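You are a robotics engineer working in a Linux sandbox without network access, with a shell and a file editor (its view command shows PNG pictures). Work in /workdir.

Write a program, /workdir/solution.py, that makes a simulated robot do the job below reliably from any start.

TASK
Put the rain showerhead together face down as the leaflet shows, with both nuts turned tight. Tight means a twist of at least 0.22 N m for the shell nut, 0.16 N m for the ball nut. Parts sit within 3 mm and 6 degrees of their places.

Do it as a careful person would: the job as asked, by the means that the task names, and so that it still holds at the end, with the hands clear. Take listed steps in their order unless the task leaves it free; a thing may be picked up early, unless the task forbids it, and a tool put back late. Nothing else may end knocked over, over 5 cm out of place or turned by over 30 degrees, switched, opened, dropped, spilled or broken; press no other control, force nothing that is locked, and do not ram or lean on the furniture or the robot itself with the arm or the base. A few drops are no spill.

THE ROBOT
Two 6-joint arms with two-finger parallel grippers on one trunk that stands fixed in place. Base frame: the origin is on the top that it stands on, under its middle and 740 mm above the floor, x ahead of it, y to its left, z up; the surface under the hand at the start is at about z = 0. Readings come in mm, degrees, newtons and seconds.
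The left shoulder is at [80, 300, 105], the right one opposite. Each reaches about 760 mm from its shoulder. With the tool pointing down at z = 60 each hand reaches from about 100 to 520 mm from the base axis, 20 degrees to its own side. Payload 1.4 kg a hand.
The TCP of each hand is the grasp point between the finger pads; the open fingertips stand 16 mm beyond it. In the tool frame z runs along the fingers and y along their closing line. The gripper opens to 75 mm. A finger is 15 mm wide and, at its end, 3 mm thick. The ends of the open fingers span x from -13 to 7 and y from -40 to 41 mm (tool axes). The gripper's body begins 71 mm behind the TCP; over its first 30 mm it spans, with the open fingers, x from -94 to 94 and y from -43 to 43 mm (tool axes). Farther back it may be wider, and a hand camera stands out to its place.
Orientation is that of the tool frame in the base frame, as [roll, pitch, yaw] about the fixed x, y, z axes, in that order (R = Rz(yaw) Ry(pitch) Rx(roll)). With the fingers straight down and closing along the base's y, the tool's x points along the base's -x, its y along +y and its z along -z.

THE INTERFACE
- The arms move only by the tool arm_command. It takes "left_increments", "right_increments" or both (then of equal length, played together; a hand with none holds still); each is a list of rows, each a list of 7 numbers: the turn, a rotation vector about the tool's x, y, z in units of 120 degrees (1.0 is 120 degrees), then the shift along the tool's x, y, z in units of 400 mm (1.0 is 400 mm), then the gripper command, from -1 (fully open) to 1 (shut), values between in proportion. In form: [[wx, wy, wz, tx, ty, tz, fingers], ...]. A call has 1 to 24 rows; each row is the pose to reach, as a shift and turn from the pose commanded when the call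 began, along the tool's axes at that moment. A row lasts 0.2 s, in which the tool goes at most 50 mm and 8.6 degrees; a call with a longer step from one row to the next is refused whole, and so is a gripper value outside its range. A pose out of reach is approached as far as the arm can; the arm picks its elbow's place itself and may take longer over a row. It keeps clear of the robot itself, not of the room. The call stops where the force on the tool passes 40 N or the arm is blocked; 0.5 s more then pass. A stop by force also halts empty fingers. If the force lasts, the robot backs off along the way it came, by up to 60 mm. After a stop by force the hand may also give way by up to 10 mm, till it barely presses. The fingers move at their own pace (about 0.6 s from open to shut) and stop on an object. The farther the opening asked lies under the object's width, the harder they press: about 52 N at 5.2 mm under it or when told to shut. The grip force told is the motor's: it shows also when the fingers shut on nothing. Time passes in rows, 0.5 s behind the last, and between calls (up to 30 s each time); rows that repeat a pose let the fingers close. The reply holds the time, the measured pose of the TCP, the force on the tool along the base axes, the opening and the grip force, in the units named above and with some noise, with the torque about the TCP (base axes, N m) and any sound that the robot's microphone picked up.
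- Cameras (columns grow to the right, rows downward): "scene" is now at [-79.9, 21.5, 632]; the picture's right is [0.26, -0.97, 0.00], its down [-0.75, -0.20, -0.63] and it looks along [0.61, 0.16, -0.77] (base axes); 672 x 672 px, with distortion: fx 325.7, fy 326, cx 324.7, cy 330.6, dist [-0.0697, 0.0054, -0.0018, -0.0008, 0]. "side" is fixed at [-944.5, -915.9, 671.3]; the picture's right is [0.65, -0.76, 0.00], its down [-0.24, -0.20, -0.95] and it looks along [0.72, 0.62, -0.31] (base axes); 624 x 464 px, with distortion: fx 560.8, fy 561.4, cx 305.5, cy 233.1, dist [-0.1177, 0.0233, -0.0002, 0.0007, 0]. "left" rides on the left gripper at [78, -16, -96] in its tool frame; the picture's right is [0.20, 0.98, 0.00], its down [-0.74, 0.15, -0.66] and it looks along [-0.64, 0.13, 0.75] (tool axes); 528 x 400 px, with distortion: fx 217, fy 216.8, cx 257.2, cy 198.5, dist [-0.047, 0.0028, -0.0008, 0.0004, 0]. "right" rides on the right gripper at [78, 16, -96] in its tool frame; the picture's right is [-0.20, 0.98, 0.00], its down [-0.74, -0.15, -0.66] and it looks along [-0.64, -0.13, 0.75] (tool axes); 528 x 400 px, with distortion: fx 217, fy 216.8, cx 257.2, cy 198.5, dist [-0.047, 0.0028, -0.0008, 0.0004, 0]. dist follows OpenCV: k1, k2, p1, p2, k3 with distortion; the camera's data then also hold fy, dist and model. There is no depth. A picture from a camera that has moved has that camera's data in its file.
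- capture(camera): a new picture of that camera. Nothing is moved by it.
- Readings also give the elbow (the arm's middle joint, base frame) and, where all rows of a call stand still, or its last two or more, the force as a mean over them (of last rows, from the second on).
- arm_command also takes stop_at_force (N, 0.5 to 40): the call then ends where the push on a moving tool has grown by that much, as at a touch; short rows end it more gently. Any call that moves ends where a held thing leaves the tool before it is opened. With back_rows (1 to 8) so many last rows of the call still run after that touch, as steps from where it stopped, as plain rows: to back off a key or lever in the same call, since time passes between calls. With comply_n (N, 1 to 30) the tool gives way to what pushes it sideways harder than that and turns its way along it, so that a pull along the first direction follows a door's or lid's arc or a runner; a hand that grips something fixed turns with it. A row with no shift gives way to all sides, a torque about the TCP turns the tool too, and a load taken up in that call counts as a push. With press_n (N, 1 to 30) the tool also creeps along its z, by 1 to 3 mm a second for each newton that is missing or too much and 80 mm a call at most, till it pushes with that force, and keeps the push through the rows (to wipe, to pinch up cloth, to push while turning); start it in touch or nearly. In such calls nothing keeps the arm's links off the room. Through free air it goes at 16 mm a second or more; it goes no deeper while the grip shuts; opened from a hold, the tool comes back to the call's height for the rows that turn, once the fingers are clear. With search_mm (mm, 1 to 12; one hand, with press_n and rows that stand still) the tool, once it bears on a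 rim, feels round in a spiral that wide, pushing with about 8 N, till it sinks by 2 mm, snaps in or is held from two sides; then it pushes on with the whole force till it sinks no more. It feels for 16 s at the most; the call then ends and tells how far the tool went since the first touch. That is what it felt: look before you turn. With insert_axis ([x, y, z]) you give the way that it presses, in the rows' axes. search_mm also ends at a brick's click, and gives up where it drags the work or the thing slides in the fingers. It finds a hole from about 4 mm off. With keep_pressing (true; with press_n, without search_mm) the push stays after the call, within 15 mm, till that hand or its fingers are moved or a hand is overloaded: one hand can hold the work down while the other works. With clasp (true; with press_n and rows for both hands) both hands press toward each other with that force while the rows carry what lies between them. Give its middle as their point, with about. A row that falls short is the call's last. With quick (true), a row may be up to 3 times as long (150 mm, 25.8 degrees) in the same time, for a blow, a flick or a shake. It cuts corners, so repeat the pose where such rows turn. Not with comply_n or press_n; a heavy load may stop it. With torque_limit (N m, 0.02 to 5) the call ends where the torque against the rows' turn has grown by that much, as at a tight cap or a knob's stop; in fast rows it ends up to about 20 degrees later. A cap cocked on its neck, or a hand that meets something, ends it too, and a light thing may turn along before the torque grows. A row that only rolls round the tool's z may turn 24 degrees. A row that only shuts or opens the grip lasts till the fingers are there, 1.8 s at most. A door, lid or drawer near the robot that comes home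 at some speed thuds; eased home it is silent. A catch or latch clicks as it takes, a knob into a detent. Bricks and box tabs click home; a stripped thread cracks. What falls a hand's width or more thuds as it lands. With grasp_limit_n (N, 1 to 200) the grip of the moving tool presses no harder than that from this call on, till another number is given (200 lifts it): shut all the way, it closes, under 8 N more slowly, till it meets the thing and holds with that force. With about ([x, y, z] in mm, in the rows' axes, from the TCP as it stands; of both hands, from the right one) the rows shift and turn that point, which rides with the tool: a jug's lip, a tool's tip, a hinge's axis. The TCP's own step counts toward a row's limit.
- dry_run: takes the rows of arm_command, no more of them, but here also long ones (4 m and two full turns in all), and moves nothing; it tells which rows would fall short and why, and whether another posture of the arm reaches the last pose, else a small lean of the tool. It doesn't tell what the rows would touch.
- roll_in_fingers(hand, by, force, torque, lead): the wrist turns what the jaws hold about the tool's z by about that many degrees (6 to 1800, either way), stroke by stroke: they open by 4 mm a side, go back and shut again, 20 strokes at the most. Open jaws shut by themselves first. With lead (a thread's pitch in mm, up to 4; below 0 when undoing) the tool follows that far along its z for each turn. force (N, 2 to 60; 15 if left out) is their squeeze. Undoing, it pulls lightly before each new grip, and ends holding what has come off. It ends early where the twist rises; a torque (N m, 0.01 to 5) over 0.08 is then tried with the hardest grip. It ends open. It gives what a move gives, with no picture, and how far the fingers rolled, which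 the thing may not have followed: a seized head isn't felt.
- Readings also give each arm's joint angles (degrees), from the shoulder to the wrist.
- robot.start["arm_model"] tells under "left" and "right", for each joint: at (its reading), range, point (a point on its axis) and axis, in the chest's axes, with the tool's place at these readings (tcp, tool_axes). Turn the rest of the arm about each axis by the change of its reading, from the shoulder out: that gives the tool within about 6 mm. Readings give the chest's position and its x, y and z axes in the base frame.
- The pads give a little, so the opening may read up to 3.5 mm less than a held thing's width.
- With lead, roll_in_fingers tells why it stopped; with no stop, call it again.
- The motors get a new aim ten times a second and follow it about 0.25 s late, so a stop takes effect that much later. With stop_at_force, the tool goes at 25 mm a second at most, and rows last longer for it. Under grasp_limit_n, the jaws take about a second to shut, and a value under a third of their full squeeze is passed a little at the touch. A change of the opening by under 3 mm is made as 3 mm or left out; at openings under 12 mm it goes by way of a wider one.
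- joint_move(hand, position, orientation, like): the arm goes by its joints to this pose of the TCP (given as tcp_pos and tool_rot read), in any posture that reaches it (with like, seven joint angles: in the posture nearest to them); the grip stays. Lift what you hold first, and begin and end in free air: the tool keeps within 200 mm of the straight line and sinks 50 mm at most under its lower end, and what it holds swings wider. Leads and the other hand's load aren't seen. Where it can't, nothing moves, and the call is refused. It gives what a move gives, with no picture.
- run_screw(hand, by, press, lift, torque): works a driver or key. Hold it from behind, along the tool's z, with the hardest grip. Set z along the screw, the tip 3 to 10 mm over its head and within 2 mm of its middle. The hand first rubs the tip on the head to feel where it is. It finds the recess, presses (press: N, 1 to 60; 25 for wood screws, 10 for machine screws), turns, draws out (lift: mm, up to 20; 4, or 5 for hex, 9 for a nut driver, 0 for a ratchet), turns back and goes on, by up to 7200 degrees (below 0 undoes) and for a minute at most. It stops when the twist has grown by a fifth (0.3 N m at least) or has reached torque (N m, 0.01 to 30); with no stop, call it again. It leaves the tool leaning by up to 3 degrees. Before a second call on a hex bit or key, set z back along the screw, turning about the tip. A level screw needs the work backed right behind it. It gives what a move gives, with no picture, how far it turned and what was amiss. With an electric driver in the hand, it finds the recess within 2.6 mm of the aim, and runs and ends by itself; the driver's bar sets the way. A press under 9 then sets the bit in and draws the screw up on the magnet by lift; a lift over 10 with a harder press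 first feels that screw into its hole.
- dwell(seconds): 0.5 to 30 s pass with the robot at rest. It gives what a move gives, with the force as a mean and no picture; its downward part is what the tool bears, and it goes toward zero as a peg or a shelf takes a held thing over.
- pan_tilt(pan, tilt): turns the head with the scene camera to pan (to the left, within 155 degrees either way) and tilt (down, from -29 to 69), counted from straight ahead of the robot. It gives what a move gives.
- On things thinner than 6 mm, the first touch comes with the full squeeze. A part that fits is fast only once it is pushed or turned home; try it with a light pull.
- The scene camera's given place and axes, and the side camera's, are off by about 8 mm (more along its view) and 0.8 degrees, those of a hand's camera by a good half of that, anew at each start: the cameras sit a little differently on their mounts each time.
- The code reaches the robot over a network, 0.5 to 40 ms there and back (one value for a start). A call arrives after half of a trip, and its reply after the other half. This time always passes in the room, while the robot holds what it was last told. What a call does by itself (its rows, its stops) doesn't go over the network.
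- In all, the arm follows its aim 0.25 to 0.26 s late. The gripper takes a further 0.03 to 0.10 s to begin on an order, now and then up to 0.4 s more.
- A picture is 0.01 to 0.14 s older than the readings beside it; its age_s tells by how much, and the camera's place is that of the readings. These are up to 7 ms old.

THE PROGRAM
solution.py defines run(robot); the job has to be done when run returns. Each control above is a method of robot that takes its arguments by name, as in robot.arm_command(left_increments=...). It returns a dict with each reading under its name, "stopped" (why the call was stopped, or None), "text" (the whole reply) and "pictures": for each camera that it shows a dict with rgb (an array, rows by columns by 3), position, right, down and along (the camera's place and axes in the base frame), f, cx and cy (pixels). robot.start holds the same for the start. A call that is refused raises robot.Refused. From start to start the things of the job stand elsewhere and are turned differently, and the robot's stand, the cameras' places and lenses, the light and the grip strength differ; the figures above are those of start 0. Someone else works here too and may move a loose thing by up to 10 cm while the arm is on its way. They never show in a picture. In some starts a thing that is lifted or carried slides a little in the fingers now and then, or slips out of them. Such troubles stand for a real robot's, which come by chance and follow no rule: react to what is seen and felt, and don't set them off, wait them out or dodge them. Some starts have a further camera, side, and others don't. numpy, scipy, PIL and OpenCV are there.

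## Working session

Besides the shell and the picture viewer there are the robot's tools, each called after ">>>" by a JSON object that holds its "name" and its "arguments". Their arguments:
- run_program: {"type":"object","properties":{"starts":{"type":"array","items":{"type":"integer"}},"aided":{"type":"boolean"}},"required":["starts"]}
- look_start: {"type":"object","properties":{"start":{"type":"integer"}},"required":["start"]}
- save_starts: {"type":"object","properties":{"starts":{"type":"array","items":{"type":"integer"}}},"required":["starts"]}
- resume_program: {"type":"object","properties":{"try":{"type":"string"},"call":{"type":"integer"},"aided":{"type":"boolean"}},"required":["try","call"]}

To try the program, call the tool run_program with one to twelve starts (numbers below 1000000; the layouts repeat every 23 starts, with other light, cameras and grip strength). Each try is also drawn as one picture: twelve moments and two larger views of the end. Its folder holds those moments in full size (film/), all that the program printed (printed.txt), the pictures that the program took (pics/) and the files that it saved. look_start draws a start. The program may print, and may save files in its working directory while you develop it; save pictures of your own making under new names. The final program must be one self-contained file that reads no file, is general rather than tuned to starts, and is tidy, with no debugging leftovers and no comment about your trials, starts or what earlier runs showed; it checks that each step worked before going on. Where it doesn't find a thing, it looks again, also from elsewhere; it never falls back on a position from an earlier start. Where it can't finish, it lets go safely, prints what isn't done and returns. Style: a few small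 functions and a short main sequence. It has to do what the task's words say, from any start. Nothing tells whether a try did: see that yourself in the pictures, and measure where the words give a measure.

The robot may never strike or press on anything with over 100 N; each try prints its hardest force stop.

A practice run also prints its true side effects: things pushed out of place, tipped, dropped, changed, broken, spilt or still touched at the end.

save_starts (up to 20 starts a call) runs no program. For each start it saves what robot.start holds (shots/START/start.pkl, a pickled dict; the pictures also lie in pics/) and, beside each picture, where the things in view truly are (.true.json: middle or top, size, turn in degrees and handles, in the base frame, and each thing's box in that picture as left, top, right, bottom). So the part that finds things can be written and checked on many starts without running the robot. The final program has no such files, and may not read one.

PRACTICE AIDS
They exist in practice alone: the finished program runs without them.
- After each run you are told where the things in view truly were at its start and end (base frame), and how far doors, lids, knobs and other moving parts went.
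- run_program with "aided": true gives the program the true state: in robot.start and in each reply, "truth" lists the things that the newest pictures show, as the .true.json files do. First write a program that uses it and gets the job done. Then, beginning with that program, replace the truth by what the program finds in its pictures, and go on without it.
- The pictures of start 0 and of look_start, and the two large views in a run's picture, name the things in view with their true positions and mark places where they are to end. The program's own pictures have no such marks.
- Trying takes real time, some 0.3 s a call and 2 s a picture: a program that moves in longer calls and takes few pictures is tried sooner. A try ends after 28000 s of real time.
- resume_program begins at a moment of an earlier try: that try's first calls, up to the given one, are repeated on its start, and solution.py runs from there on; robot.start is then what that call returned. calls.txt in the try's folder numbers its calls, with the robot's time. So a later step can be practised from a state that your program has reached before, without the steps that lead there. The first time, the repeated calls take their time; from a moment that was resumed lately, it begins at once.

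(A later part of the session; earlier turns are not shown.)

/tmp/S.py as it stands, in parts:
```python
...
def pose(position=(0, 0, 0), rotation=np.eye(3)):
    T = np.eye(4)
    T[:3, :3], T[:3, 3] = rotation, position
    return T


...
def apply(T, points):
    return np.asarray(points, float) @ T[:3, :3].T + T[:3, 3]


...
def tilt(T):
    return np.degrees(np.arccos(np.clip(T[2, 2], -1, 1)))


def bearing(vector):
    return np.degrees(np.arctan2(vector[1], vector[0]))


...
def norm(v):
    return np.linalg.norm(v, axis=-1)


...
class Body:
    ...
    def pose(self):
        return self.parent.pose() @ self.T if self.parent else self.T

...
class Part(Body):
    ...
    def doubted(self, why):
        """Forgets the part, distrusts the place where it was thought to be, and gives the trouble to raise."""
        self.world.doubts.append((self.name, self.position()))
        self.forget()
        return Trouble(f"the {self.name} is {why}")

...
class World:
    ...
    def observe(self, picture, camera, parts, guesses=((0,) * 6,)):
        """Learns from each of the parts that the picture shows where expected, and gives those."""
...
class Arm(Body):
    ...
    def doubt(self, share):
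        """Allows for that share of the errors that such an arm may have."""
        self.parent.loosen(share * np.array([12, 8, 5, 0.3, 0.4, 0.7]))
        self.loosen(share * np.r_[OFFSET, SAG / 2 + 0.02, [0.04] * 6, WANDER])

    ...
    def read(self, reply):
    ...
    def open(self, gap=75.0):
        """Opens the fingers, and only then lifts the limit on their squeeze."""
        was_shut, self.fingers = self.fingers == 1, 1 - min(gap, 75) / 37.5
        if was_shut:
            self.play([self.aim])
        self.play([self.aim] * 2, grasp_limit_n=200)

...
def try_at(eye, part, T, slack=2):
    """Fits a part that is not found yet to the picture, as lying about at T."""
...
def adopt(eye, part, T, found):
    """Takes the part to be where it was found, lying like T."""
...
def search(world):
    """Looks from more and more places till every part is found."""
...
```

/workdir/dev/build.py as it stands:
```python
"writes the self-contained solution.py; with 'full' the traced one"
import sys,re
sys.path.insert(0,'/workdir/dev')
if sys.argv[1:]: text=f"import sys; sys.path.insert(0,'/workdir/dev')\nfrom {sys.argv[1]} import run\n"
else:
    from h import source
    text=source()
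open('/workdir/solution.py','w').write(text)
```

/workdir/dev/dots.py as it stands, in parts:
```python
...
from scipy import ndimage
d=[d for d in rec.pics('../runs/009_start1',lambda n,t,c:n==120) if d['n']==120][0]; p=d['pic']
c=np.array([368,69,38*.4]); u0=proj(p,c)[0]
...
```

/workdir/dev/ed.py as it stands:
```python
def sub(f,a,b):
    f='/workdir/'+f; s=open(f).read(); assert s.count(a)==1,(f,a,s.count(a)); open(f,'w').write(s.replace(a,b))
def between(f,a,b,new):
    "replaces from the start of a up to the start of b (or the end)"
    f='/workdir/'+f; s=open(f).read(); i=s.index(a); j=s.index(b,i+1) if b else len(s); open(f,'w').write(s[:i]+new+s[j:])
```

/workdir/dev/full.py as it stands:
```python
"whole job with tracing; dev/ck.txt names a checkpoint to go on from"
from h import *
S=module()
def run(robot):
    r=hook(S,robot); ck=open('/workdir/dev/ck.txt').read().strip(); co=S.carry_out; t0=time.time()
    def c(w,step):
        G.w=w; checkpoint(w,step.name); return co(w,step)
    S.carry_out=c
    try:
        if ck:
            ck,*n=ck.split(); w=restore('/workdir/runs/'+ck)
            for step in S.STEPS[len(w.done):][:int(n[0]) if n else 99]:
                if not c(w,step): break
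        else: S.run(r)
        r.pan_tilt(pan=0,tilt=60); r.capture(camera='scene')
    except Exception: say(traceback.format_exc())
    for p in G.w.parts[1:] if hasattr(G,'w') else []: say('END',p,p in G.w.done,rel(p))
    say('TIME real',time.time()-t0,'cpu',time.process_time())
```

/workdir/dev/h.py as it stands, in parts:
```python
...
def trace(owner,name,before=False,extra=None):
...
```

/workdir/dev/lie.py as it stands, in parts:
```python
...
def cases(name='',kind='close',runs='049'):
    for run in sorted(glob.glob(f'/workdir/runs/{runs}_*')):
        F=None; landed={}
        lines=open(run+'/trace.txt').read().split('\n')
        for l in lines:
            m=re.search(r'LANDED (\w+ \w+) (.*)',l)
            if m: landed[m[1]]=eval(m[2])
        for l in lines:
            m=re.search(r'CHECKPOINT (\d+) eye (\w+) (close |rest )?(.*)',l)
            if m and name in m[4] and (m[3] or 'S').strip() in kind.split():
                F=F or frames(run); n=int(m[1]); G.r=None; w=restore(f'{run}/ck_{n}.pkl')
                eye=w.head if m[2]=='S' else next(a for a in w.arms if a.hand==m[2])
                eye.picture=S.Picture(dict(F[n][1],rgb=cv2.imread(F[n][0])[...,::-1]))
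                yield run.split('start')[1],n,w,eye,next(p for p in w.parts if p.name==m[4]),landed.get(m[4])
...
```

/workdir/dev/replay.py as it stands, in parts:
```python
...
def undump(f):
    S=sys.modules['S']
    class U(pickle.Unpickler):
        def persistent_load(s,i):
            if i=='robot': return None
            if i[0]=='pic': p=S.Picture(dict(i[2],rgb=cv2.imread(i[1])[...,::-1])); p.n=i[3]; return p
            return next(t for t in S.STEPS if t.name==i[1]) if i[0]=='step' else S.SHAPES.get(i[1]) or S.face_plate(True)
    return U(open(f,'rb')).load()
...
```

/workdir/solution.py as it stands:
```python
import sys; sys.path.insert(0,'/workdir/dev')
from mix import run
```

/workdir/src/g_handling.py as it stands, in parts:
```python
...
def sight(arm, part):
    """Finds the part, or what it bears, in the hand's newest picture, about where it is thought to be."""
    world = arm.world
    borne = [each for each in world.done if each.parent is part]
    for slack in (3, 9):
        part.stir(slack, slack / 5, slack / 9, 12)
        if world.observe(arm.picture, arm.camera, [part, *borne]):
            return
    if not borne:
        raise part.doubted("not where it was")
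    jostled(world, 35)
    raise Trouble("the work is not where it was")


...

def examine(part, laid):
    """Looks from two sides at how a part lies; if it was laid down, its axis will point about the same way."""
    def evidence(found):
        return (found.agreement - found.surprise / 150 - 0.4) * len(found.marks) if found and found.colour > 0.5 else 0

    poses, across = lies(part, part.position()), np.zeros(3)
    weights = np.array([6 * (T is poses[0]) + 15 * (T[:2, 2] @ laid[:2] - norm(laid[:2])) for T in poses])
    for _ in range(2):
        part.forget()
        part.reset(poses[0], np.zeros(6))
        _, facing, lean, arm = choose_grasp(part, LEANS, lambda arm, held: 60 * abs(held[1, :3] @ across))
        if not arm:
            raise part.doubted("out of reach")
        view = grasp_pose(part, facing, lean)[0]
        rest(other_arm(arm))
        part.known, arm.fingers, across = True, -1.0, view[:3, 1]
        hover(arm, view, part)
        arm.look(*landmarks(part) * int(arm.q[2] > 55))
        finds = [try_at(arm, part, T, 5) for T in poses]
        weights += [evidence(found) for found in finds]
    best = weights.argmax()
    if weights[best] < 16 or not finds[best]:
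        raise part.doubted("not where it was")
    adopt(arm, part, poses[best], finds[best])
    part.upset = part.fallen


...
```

```bash
cd /workdir/dev && cat > ex3.py <<'E'
"examine dumps in pairs: weights for several slacks"
from replay import *
import see
S=see.S
ev=lambda f:(f.agreement-f.surprise/150-.4)*len(f.marks) if f and f.colour>.5 else 0
fs=sorted(glob.glob('/workdir/dumps/examine_05*')); prev=None; pairs=[]
for f in fs:
    (arm,part,poses),truth=undump(f); key=(f[:-9],part.name,poses[0].tobytes())
    if prev and prev[0]==key: pairs.append((prev[1],f)); prev=None
    else: prev=(key,f)
for pair in pairs[int(sys.argv[1])::2]:
    D=[undump(f) for f in pair]; (arm,part,poses),truth=D[1]
    if os.environ.get('ONLY','') not in part.name: continue
    t=([t for t in truth if t['name']==part.name]+[None])[0]; place=S.apply(poses[0],part.shape.middle)
    out=f'{pair[1][23:-4]:20s} {part.name[-7:]:7s} '+(f"t{t['tilt']:3.0f} err {S.norm((place-t['centre'])[:2]):3.0f}" if t else ' '*12)
    for slack in (5,9):
        F=[[S.try_at(a,p,T,slack) for T in P] for (a,p,P),_ in D]; W=np.array([[ev(f) for f in row] for row in F]).sum(0); b=W.argmax()
        rival=max([w for w,T in zip(W,poses) if T[:3,2]@poses[b][:3,2]<.8],default=0)
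        e=S.norm((S.apply(arm.camera.pose()@F[1][b].T,part.shape.middle)-t['centre'])[:2]) if t and F[1][b] else -1
        out+=f' | t{S.tilt(poses[b]):3.0f} d{S.bearing(poses[b][:3,2]):4.0f} w{W[b]:3.0f} rival{rival:3.0f} e{e:3.0f}'
    print(out,flush=True)
E
(timeout 560 python ex3.py 0 > /tmp/e0.txt & timeout 560 python ex3.py 1 > /tmp/e1.txt; wait); sort -k2,2 -k1,1 /tmp/e0.txt /tmp/e1.txt | grep -v "r disc" | head -80
```

```text
051_start1_0420      all nut              | t 90 d -50 w 69 rival 53 e -1 | t 90 d -50 w 69 rival 54 e -1
051_start1_0473      all nut              | t  0 d   0 w 91 rival 58 e -1 | t  0 d   0 w 92 rival 58 e -1
051_start2_0391      all nut              | t  0 d   0 w 58 rival 46 e -1 | t  0 d   0 w 58 rival 46 e -1
051_start2_0412      all nut              | t 90 d-100 w 68 rival 43 e -1 | t 90 d-100 w 60 rival 43 e -1
051_start2_0436      all nut              | t  0 d   0 w112 rival 73 e -1 | t  0 d   0 w112 rival 73 e -1
051_start4_0687      all nut              | t 90 d -90 w-36 rival-39 e -1 | t 90 d  60 w -9 rival-28 e -1
051_start4_0721      all nut              | t  0 d   0 w 80 rival 14 e -1 | t  0 d   0 w 80 rival 12 e -1
051_start5_1214      all nut              | t 90 d -30 w 50 rival 44 e -1 | t 90 d -30 w 49 rival 42 e -1
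051_start5_1236      all nut t 90 err   2 | t 90 d-120 w 38 rival 38 e  4 | t 90 d  70 w 38 rival 38 e  2
051_start5_1261      all nut t  0 err  11 | t  0 d   0 w 95 rival 58 e  1 | t  0 d   0 w 98 rival 60 e  1
051_start8_0930      all nut              | t  0 d   0 w 45 rival 25 e -1 | t  0 d   0 w 45 rival 29 e -1
051_start9_0329      all nut              | t 90 d -10 w 69 rival 54 e -1 | t 90 d -10 w 69 rival 55 e -1
051_start9_0352      all nut              | t 90 d-130 w 46 rival 42 e -1 | t 90 d-130 w 49 rival 42 e -1
051_start9_0388      all nut              | t 90 d 150 w-46 rival-47 e -1 | t 90 d  90 w-48 rival-48 e -1
051_start9_0452      all nut              | t 90 d  50 w 65 rival 55 e -1 | t 90 d  50 w 63 rival 55 e -1
051_start9_0475      all nut              | t  0 d   0 w 64 rival 52 e -1 | t  0 d   0 w 68 rival 56 e -1
051_start1_0153      l joint t 95 err   8 | t 95 d 100 w 54 rival 13 e  6 | t 95 d 100 w 55 rival 13 e  6
051_start1_0174      l joint t  0 err  10 | t  0 d   0 w 91 rival 21 e  5 | t  0 d   0 w 91 rival 27 e  5
051_start2_0133      l joint t 95 err   1 | t 95 d  70 w 29 rival  3 e  3 | t 95 d  70 w 32 rival  7 e  3
051_start2_0225      l joint t  0 err   3 | t  0 d   0 w 66 rival 20 e  3 | t  0 d   0 w 67 rival 21 e  3
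051_start4_0166      l joint t 95 err  14 | t 95 d   0 w -8 rival-16 e  5 | t 95 d   0 w  6 rival-11 e  2
051_start4_0248      l joint t 95 err 151 | t 95 d  90 w-20 rival-22 e143 | t 95 d 120 w -9 rival-19 e144
051_start4_0382      l joint t 95 err   8 | t 95 d   0 w 18 rival -7 e  5 | t 95 d   0 w 18 rival -3 e  5
051_start4_0406      l joint t 95 err   7 | t 95 d  90 w 27 rival -3 e  4 | t 95 d  90 w 28 rival -0 e  4
051_start4_0427      l joint t 95 err   5 | t 95 d  90 w 26 rival  0 e  4 | t 95 d  90 w 26 rival -4 e  4
051_start5_0148      l joint t 95 err  12 | t 95 d -30 w 51 rival  4 e  1 | t 95 d -30 w 53 rival  5 e  1
051_start5_0172      l joint t 94 err   6 | t 95 d-130 w 35 rival  4 e  2 | t 95 d-130 w 35 rival 12 e  2
051_start5_0195      l joint t 95 err  10 | t 95 d  90 w 42 rival -1 e  0 | t 95 d  90 w 45 rival  0 e  0
051_start5_0218      l joint t  0 err   5 | t  0 d   0 w 69 rival 22 e  1 | t  0 d   0 w 70 rival 23 e  1
051_start8_0150      l joint t 95 err   4 | t 95 d-170 w 25 rival 13 e  3 | t 95 d-170 w 25 rival 12 e  3
051_start8_0168      l joint t 95 err   4 | t 95 d-170 w 19 rival  9 e  2 | t 95 d-170 w 20 rival 11 e  2
051_start8_0189      l joint t  0 err   6 | t  0 d   0 w 75 rival 11 e  3 | t  0 d   0 w 76 rival 13 e  3
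051_start9_0173      l joint t 95 err   5 | t 95 d 150 w 27 rival 13 e  9 | t 95 d 150 w 28 rival 10 e  9
051_start9_0194      l joint t  0 err  11 | t  0 d   0 w 79 rival 21 e  7 | t  0 d   0 w 81 rival 15 e  7
051_start1_0295      limiter t  0 err   6 | t  0 d   0 w 71 rival 39 e  5 | t  0 d   0 w 72 rival 39 e  5
051_start2_0358      limiter t  0 err   2 | t  0 d   0 w 86 rival 50 e  2 | t  0 d   0 w 86 rival 50 e  2
051_start4_0653      limiter t  0 err   4 | t  0 d   0 w 83 rival 45 e  5 | t  0 d   0 w 83 rival 45 e  5
051_start5_0333      limiter t180 err   1 | t180 d   0 w 53 rival 27 e  1 | t180 d   0 w 53 rival 27 e  1
051_start5_0380      limiter t 90 err  11 | t 90 d-150 w 70 rival 59 e  2 | t 90 d-150 w 70 rival 60 e  2
051_start5_0423      limiter t 90 err   0 | t 90 d-150 w 66 rival 56 e  2 | t 90 d-150 w 67 rival 56 e  2
051_start5_0466      limiter t 90 err   1 | t 90 d-150 w 68 rival 55 e  1 | t 90 d-150 w 69 rival 55 e  1
051_start5_0509      limiter t 90 err   0 | t 90 d-150 w 64 rival 49 e  2 | t 90 d-150 w 64 rival 49 e  2
051_start5_0552      limiter t 90 err   0 | t 90 d-150 w 70 rival 52 e  1 | t 90 d-150 w 70 rival 52 e  1
051_start5_0597      limiter t 90 err   1 | t 90 d-150 w 69 rival 54 e  2 | t 90 d-150 w 69 rival 54 e  2
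051_start5_0646      limiter t 90 err   0 | t 90 d  40 w 61 rival 59 e  2 | t 90 d  40 w 61 rival 59 e  2
051_start5_0679      limiter t 90 err   1 | t 90 d 120 w 78 rival 65 e  1 | t 90 d 120 w 78 rival 65 e  1
051_start5_0713      limiter t 90 err   1 | t 90 d-150 w 71 rival 56 e  2 | t 90 d-150 w 71 rival 56 e  2
051_start5_0756      limiter t 90 err   1 | t 90 d-150 w 62 rival 57 e  2 | t 90 d-150 w 62 rival 57 e  2
051_start5_0799      limiter t 90 err   1 | t 90 d-150 w 65 rival 48 e  2 | t 90 d-150 w 65 rival 48 e  2
051_start5_0843      limiter t 90 err   0 | t 90 d-150 w 63 rival 52 e  2 | t 90 d-150 w 63 rival 52 e  2
051_start5_0888      limiter t 90 err   1 | t 90 d-150 w 67 rival 50 e  1 | t 90 d-150 w 67 rival 48 e  2
051_start5_0937      limiter t 90 err   8 | t 90 d-150 w 67 rival 49 e  1 | t 90 d-150 w 69 rival 50 e  1
051_start5_0981      limiter t 90 err   1 | t 90 d-140 w 63 rival 53 e  2 | t 90 d-140 w 63 rival 53 e  2
051_start5_1024      limiter t 90 err   1 | t 90 d  40 w 56 rival 55 e  2 | t 90 d  40 w 57 rival 55 e  2
051_start8_0309      limiter t180 err   2 | t180 d   0 w 42 rival 21 e  3 | t180 d   0 w 42 rival 22 e  3
051_start8_0334      limiter t 90 err   2 | t 90 d  10 w 31 rival 17 e  2 | t 90 d  10 w 31 rival 18 e  2
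051_start8_0355      limiter t180 err   6 | t180 d   0 w 36 rival 14 e  3 | t180 d   0 w 37 rival 15 e  3
051_start8_0377      limiter t 90 err   6 | t 90 d  10 w 28 rival 18 e  2 | t 90 d  10 w 28 rival 19 e  2
051_start8_0399      limiter t180 err   2 | t180 d   0 w 37 rival 12 e  3 | t180 d   0 w 37 rival 12 e  3
051_start8_0420      limiter t 90 err   4 | t 90 d  10 w 28 rival 19 e  1 | t 90 d  10 w 28 rival 19 e  1
051_start8_0440      limiter t180 err   2 | t180 d   0 w 37 rival 21 e  2 | t180 d   0 w 37 rival 20 e  3
051_start8_0468      limiter t 90 err   8 | t 90 d  10 w 28 rival 23 e  1 | t 90 d  10 w 29 rival 24 e  1
051_start8_0489      limiter t180 err   1 | t180 d   0 w 39 rival 19 e  3 | t180 d   0 w 39 rival 19 e  3
051_start8_0510      limiter t 90 err   9 | t 90 d  10 w 27 rival 16 e  1 | t 90 d  10 w 28 rival 18 e  1
051_start8_0532      limiter t180 err   5 | t180 d   0 w 37 rival 18 e  3 | t180 d   0 w 38 rival 19 e  3
051_start8_0555      limiter t 90 err   7 | t 90 d  10 w 32 rival 23 e  0 | t 90 d  10 w 33 rival 26 e  0
051_start8_0576      limiter t180 err   6 | t180 d   0 w 35 rival  9 e  3 | t180 d   0 w 35 rival  9 e  3
051_start8_0594      limiter t180 err   1 | t180 d   0 w 39 rival 17 e  3 | t180 d   0 w 39 rival 17 e  3
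051_start8_0617      limiter t 90 err   7 | t 90 d 170 w 24 rival 22 e  0 | t 90 d 170 w 25 rival 23 e  0
051_start8_0638      limiter t 90 err   3 | t 90 d -20 w 33 rival 27 e  3 | t 90 d -20 w 33 rival 27 e  3
051_start8_0658      limiter t180 err   7 | t180 d   0 w 36 rival 16 e  3 | t180 d   0 w 36 rival 15 e  3
051_start8_0681      limiter t 90 err   8 | t 90 d  10 w 28 rival 24 e  0 | t 90 d  10 w 28 rival 25 e  0
051_start8_0703      limiter t180 err   2 | t180 d   0 w 37 rival 17 e  4 | t180 d   0 w 37 rival 16 e  4
051_start8_0724      limiter t 90 err   2 | t 90 d  10 w 30 rival 16 e  0 | t 90 d  10 w 30 rival 18 e  0
051_start8_0751      limiter t180 err   3 | t180 d   0 w 37 rival 12 e  3 | t180 d   0 w 37 rival 13 e  3
051_start8_0773      limiter t 90 err   2 | t 90 d  10 w 31 rival 22 e  1 | t 90 d  10 w 31 rival 20 e  1
051_start8_0794      limiter t180 err   4 | t180 d   0 w 39 rival 17 e  4 | t180 d   0 w 39 rival 17 e  4
051_start8_0817      limiter t 90 err   3 | t 90 d  10 w 24 rival 15 e  1 | t 90 d  10 w 25 rival 15 e  1
051_start8_0838      limiter t180 err   6 | t180 d   0 w 36 rival 12 e  2 | t180 d   0 w 37 rival 13 e  2
051_start8_0860      limiter t 90 err   3 | t 90 d  10 w 29 rival 25 e  1 | t 90 d  10 w 29 rival 26 e  1
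```

```bash
cd /workdir/dev && sort -k2,2 -k1,1 /tmp/e0.txt /tmp/e1.txt | grep "^053" | head -32; ls ../dumps | grep examine_053 | cut -c1-21 | uniq -c
```

```text
053_start1001_0986   all nut              | t  0 d   0 w102 rival 52 e -1 | t  0 d   0 w102 rival 52 e -1
053_start1002_0923   all nut              | t 90 d-140 w 54 rival 39 e -1 | t 90 d  40 w 58 rival 55 e -1
053_start1002_0945   all nut              | t  0 d   0 w105 rival 66 e -1 | t  0 d   0 w105 rival 66 e -1
053_start1000_0158   l joint t 95 err  10 | t 95 d  10 w 31 rival -1 e  2 | t 95 d  10 w 32 rival -0 e  2
053_start1000_0187   l joint t 95 err   3 | t 95 d 130 w 26 rival -3 e  2 | t 95 d 130 w 19 rival -1 e 17
053_start1000_0259   l joint t 95 err  10 | t 95 d 130 w 19 rival  1 e  2 | t 95 d 130 w 21 rival  7 e  2
053_start1000_0342   l joint t 95 err 374 | t 95 d  20 w -3 rival -5 e378 | t 95 d  20 w  5 rival -0 e378
053_start1001_0359   l joint t 95 err  11 | t 95 d -70 w 42 rival  4 e  3 | t 95 d -70 w 43 rival  5 e  3
053_start1001_0384   l joint t  0 err   7 | t  0 d   0 w 76 rival 16 e  3 | t  0 d   0 w 76 rival 17 e  3
053_start1002_0347   l joint t 95 err  15 | t 95 d -40 w 23 rival -4 e  5 | t 95 d -30 w 23 rival 11 e  7
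053_start1002_0370   l joint t 95 err   3 | t 95 d  90 w 52 rival 17 e  3 | t 95 d  90 w 53 rival 23 e  3
053_start1002_0393   l joint t  0 err   5 | t  0 d   0 w 84 rival 20 e  3 | t  0 d   0 w 85 rival 23 e  3
053_start1003_0154   l joint t 95 err  21 | t 95 d -20 w  9 rival -4 e  6 | t 95 d -20 w 12 rival -3 e  7
053_start1003_0166   l joint t 95 err  21 | t 95 d -20 w -0 rival -7 e  8 | t 95 d -20 w  8 rival -4 e  8
053_start1003_0330   l joint t 95 err  21 | t 95 d -20 w  1 rival-10 e  6 | t 95 d -20 w  4 rival -4 e  6
053_start1001_0772   limiter t180 err   2 | t180 d   0 w 50 rival 26 e  1 | t180 d   0 w 50 rival 26 e  1
053_start1001_0797   limiter t 90 err  11 | t 90 d -90 w 43 rival 18 e  1 | t 90 d -90 w 44 rival 21 e  1
053_start1001_0822   limiter t  0 err   5 | t  0 d   0 w 80 rival 41 e  2 | t  0 d   0 w 80 rival 41 e  2
053_start1002_0757   limiter t  0 err   4 | t  0 d   0 w 76 rival 43 e  4 | t  0 d   0 w 76 rival 43 e  4
053_start1003_0725   limiter t  0 err   2 | t  0 d   0 w 65 rival 26 e  2 | t  0 d   0 w 65 rival 26 e  2
053_start1001_0553   trainer t180 err   3 | t180 d   0 w 75 rival 19 e  2 | t180 d   0 w 75 rival 20 e  2
053_start1001_0580   trainer t 66 err   9 | t 66 d-130 w 55 rival 12 e  1 | t 66 d-130 w 58 rival 12 e  1
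053_start1001_0604   trainer t  0 err   2 | t  0 d   0 w 82 rival 19 e  4 | t  0 d   0 w 83 rival 19 e  4
053_start1002_0553   trainer t180 err   5 | t180 d   0 w 86 rival 10 e  6 | t180 d   0 w 86 rival 10 e  6
053_start1002_0575   trainer t 67 err  11 | t 66 d-100 w 79 rival 25 e  6 | t 66 d-100 w 79 rival 25 e  6
053_start1002_0595   trainer t  0 err   8 | t  0 d   0 w 86 rival 27 e  5 | t  0 d   0 w 87 rival 28 e  5
053_start1003_0509   trainer t180 err   3 | t180 d   0 w 63 rival 21 e  3 | t180 d   0 w 62 rival 21 e  3
053_start1003_0531   trainer t 66 err   9 | t 66 d  70 w 59 rival  5 e  2 | t 66 d  70 w 62 rival  7 e  2
053_start1003_0554   trainer t  0 err   3 | t  0 d   0 w 79 rival 19 e  3 | t  0 d   0 w 79 rival 20 e  3
      8 examine_053_start1000
     18 examine_053_start1001
     18 examine_053_start1002
     14 examine_053_start1003
```

```bash
cd /workdir/dev && python - <<'E'
from ed import *
sub('src/g_handling.py','''def examine(part, laid):
    """Looks from two sides at how a part lies; if it was laid down, its axis will point about the same way."""
''','''def examine(part, laid, first=True):
    """Looks from two sides at how a part lies, and again if in doubt. If it was laid down, its axis points about that way."""
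''')
sub('src/g_handling.py','''    if weights[best] < 16 or not finds[best]:
        raise part.doubted("not where it was")
    adopt(arm, part, poses[best], finds[best])
    part.upset = part.fallen
''','''    if weights[best] < (-10 if first else 10) or not finds[best]:
        raise part.doubted("not where it was")
    adopt(arm, part, poses[best], finds[best])
    if first and weights[best] < 16:
        examine(part, laid, first=False)
    part.upset = part.fallen
''')
sub('src/g_handling.py','''        if world.observe(arm.picture, arm.camera, [part, *borne]):
            return
''','''        if world.observe(arm.picture, arm.camera, [part, *borne]) or part.fallen:    # that one was just examined
            return
''')
E
grep -H "left the\|not in the hand" ../runs/04[1-9]_*/trace.txt ../runs/05*/trace.txt | grep -v TEXT | sed 's/  */ /g; s/..\/runs\///; s/\/trace.txt//' | cut -c1-170 | head -40
```

```text
041_start0: 315 411 !poise Trouble('the right arm stopped: stopped in row 4 (right hand): the held thing left the tool; the commanded pose is now the measured one')
044_start13: 315 407 !travel Trouble('the left arm stopped: stopped in row 1 (left hand): the held thing left the tool; the commanded pose is now the measured one')
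044_start13: 520 679 !fit Trouble('the left arm stopped: stopped in row 4 (left hand): the held thing left the tool; the commanded pose is now the measured one')
045_start8: 406 513 !fit Trouble('the right arm stopped: stopped in row 4 (right hand): the held thing left the tool; the commanded pose is now the measured one')
046_start22: 150 205 !slide_home Trouble('the right arm stopped: stopped in row 10 (right hand): the held thing left the tool; the commanded pose is now the measured one'
046_start22: 215 282 !slide_home Trouble('the right arm stopped: stopped in row 8 (right hand): the held thing left the tool; the commanded pose is now the measured one')
046_start3: 745 1004 !fit Trouble('the left arm stopped: stopped in row 4 (left hand): the held thing left the tool; the commanded pose is now the measured one')
047_start26: 139 195 !slide_home Trouble('the right arm stopped: stopped in row 10 (right hand): the held thing left the tool; the commanded pose is now the measured one'
047_start26: 691 953 !travel Trouble('the right arm stopped: stopped in row 15 (right hand): the held thing left the tool; the commanded pose is now the measured one')
047_start45: 530 635 !travel Trouble('the left arm stopped: stopped in row 8 (left hand): the held thing left the tool; the commanded pose is now the measured one')
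048_start42: 573 590 !travel Trouble('the left arm stopped: stopped in row 5 (left hand): the held thing left the tool; the commanded pose is now the measured one')
048_start51: 580 668 !fit Trouble('the left arm stopped: stopped in row 4 (left hand): the held thing left the tool; the commanded pose is now the measured one')
049_start4: 80 91 !travel Trouble('the left arm stopped: stopped in row 1 (left hand): the held thing left the tool; the commanded pose is now the measured one')
052_start26: 822 967 !travel Trouble('the right arm stopped: stopped in row 11 (right hand): the held thing left the tool; the commanded pose is now the measured one')
052_start66: 499 474 !travel Trouble('the left arm stopped: stopped in row 11 (left hand): the held thing left the tool; the commanded pose is now the measured one')
053_start74: 430 472 !travel Trouble('the left arm stopped: stopped in row 6 (left hand): the held thing left the tool; the commanded pose is now the measured one')
053_start78: 119 135 !move Trouble('the left arm stopped: stopped in row 4 (left hand): the held thing left the tool; the commanded pose is now the measured one')
```

```bash
cd /workdir/dev && cat > slips.py <<'E'
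import sys,re,glob
for f in sorted(glob.glob('/workdir/runs/0[4-9]*/trace.txt')):
    L=open(f).read().split('\n')
    for i,l in enumerate(L):
        if 'left the tool' in l and re.search(r'!(travel|fit|move)',l):
            j=max(k for k in range(i) if '>take_hold' in L[k]); name=L[j].split()[3]
            at=[re.search(r'\[[^\]]*\]',x).group(0) for x in L[j:i] if ' dip ' in x][-1:]
            sh=[x.split()[1] if len(x.split()[0])<5 else x[4:9] for x in L[j:i] if ' shut ' in x][-1:]
            fd=[re.search(r'true.*',x).group(0) for x in L[i:] if 'FOUND '+name.replace('_',' ') in x and 'true' in x][:1]
            print(f[14:-10],name,' '.join(at[0].split()),'dt',int(l[4:9])-int(sh[0]),re.search(r'!\w+',l).group(0),re.search(r'row \d+',l).group(0),*fd)
E
python slips.py | head -30
```

```text
044_start13 spreader_disc [204. 496.9 21.3] dt 3 !travel row 1 true [206 501   7] y125 t0
044_start13 shell_nut [225.9 343.8 20.4] dt 3 !fit row 4 true [242 351   5] y42 t0
045_start8 stem_seal [489.8 -43.1 19.6] dt 3 !fit row 4 true [483 -27   4] y135 t0
046_start3 ball_joint [607.4 239.4 38.5] dt 3 !fit row 4 true [611 241  20] y-146 t0
047_start26 flow_limiter [ 533.1 -147.9 22.4] dt 11 !travel row 15
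047_start45 back_shell [429.9 429.4 41.5] dt 4 !travel row 8 true [437 408  17] y5 t0
048_start42 spreader_disc [218.9 475.8 21.7] dt 9 !travel row 5 true [400 340  19] y121 t10
048_start51 shell_nut [208.7 225.4 20.5] dt 3 !fit row 4 true [219 233   5] y-76 t0
049_start4 spreader_disc [153. 132.2 22. ] dt 4 !travel row 1 true [155 131   7] y-98 t0
052_start26 flow_limiter [ 533.5 -146.3 22.2] dt 10 !travel row 11 true [ 262 -106    6] y65 t180
052_start66 spreader_disc [401.8 445. 22. ] dt 6 !travel row 11 true [381 431   7] y166 t0
053_start74 spreader_disc [327.7 289.2 21.6] dt 4 !travel row 6 true [329 289   7] y6 t0
053_start78 face_plate [313.4 131.3 72.1] dt 3 !move row 4 true [311 135  38] y82 t0
```

```bash
cd /workdir && (python dev/fake.py 14 & python dev/fake.py 21 0.01; wait) 2>&1 | tail -8 | cut -c1-200; python dev/build.py full; cat dev/ck.txt; df -h /workdir | tail -1
```

```text
14 done 16  882  728 TIME real 27.88 cpu 27.78
nozzle pad: the nozzle pad is not in the hand
nozzle pad: the nozzle pad is not in the hand
fell ball nut 90 -42 [350. 233. 109.]
ball nut: the ball nut is not in the hand
laid ball nut 87 [389. 224.  15.]
21 done 16 1090  895 TIME real 35.22 cpu 35.37
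/dev/vda        252G   18G   64G  22% /
```

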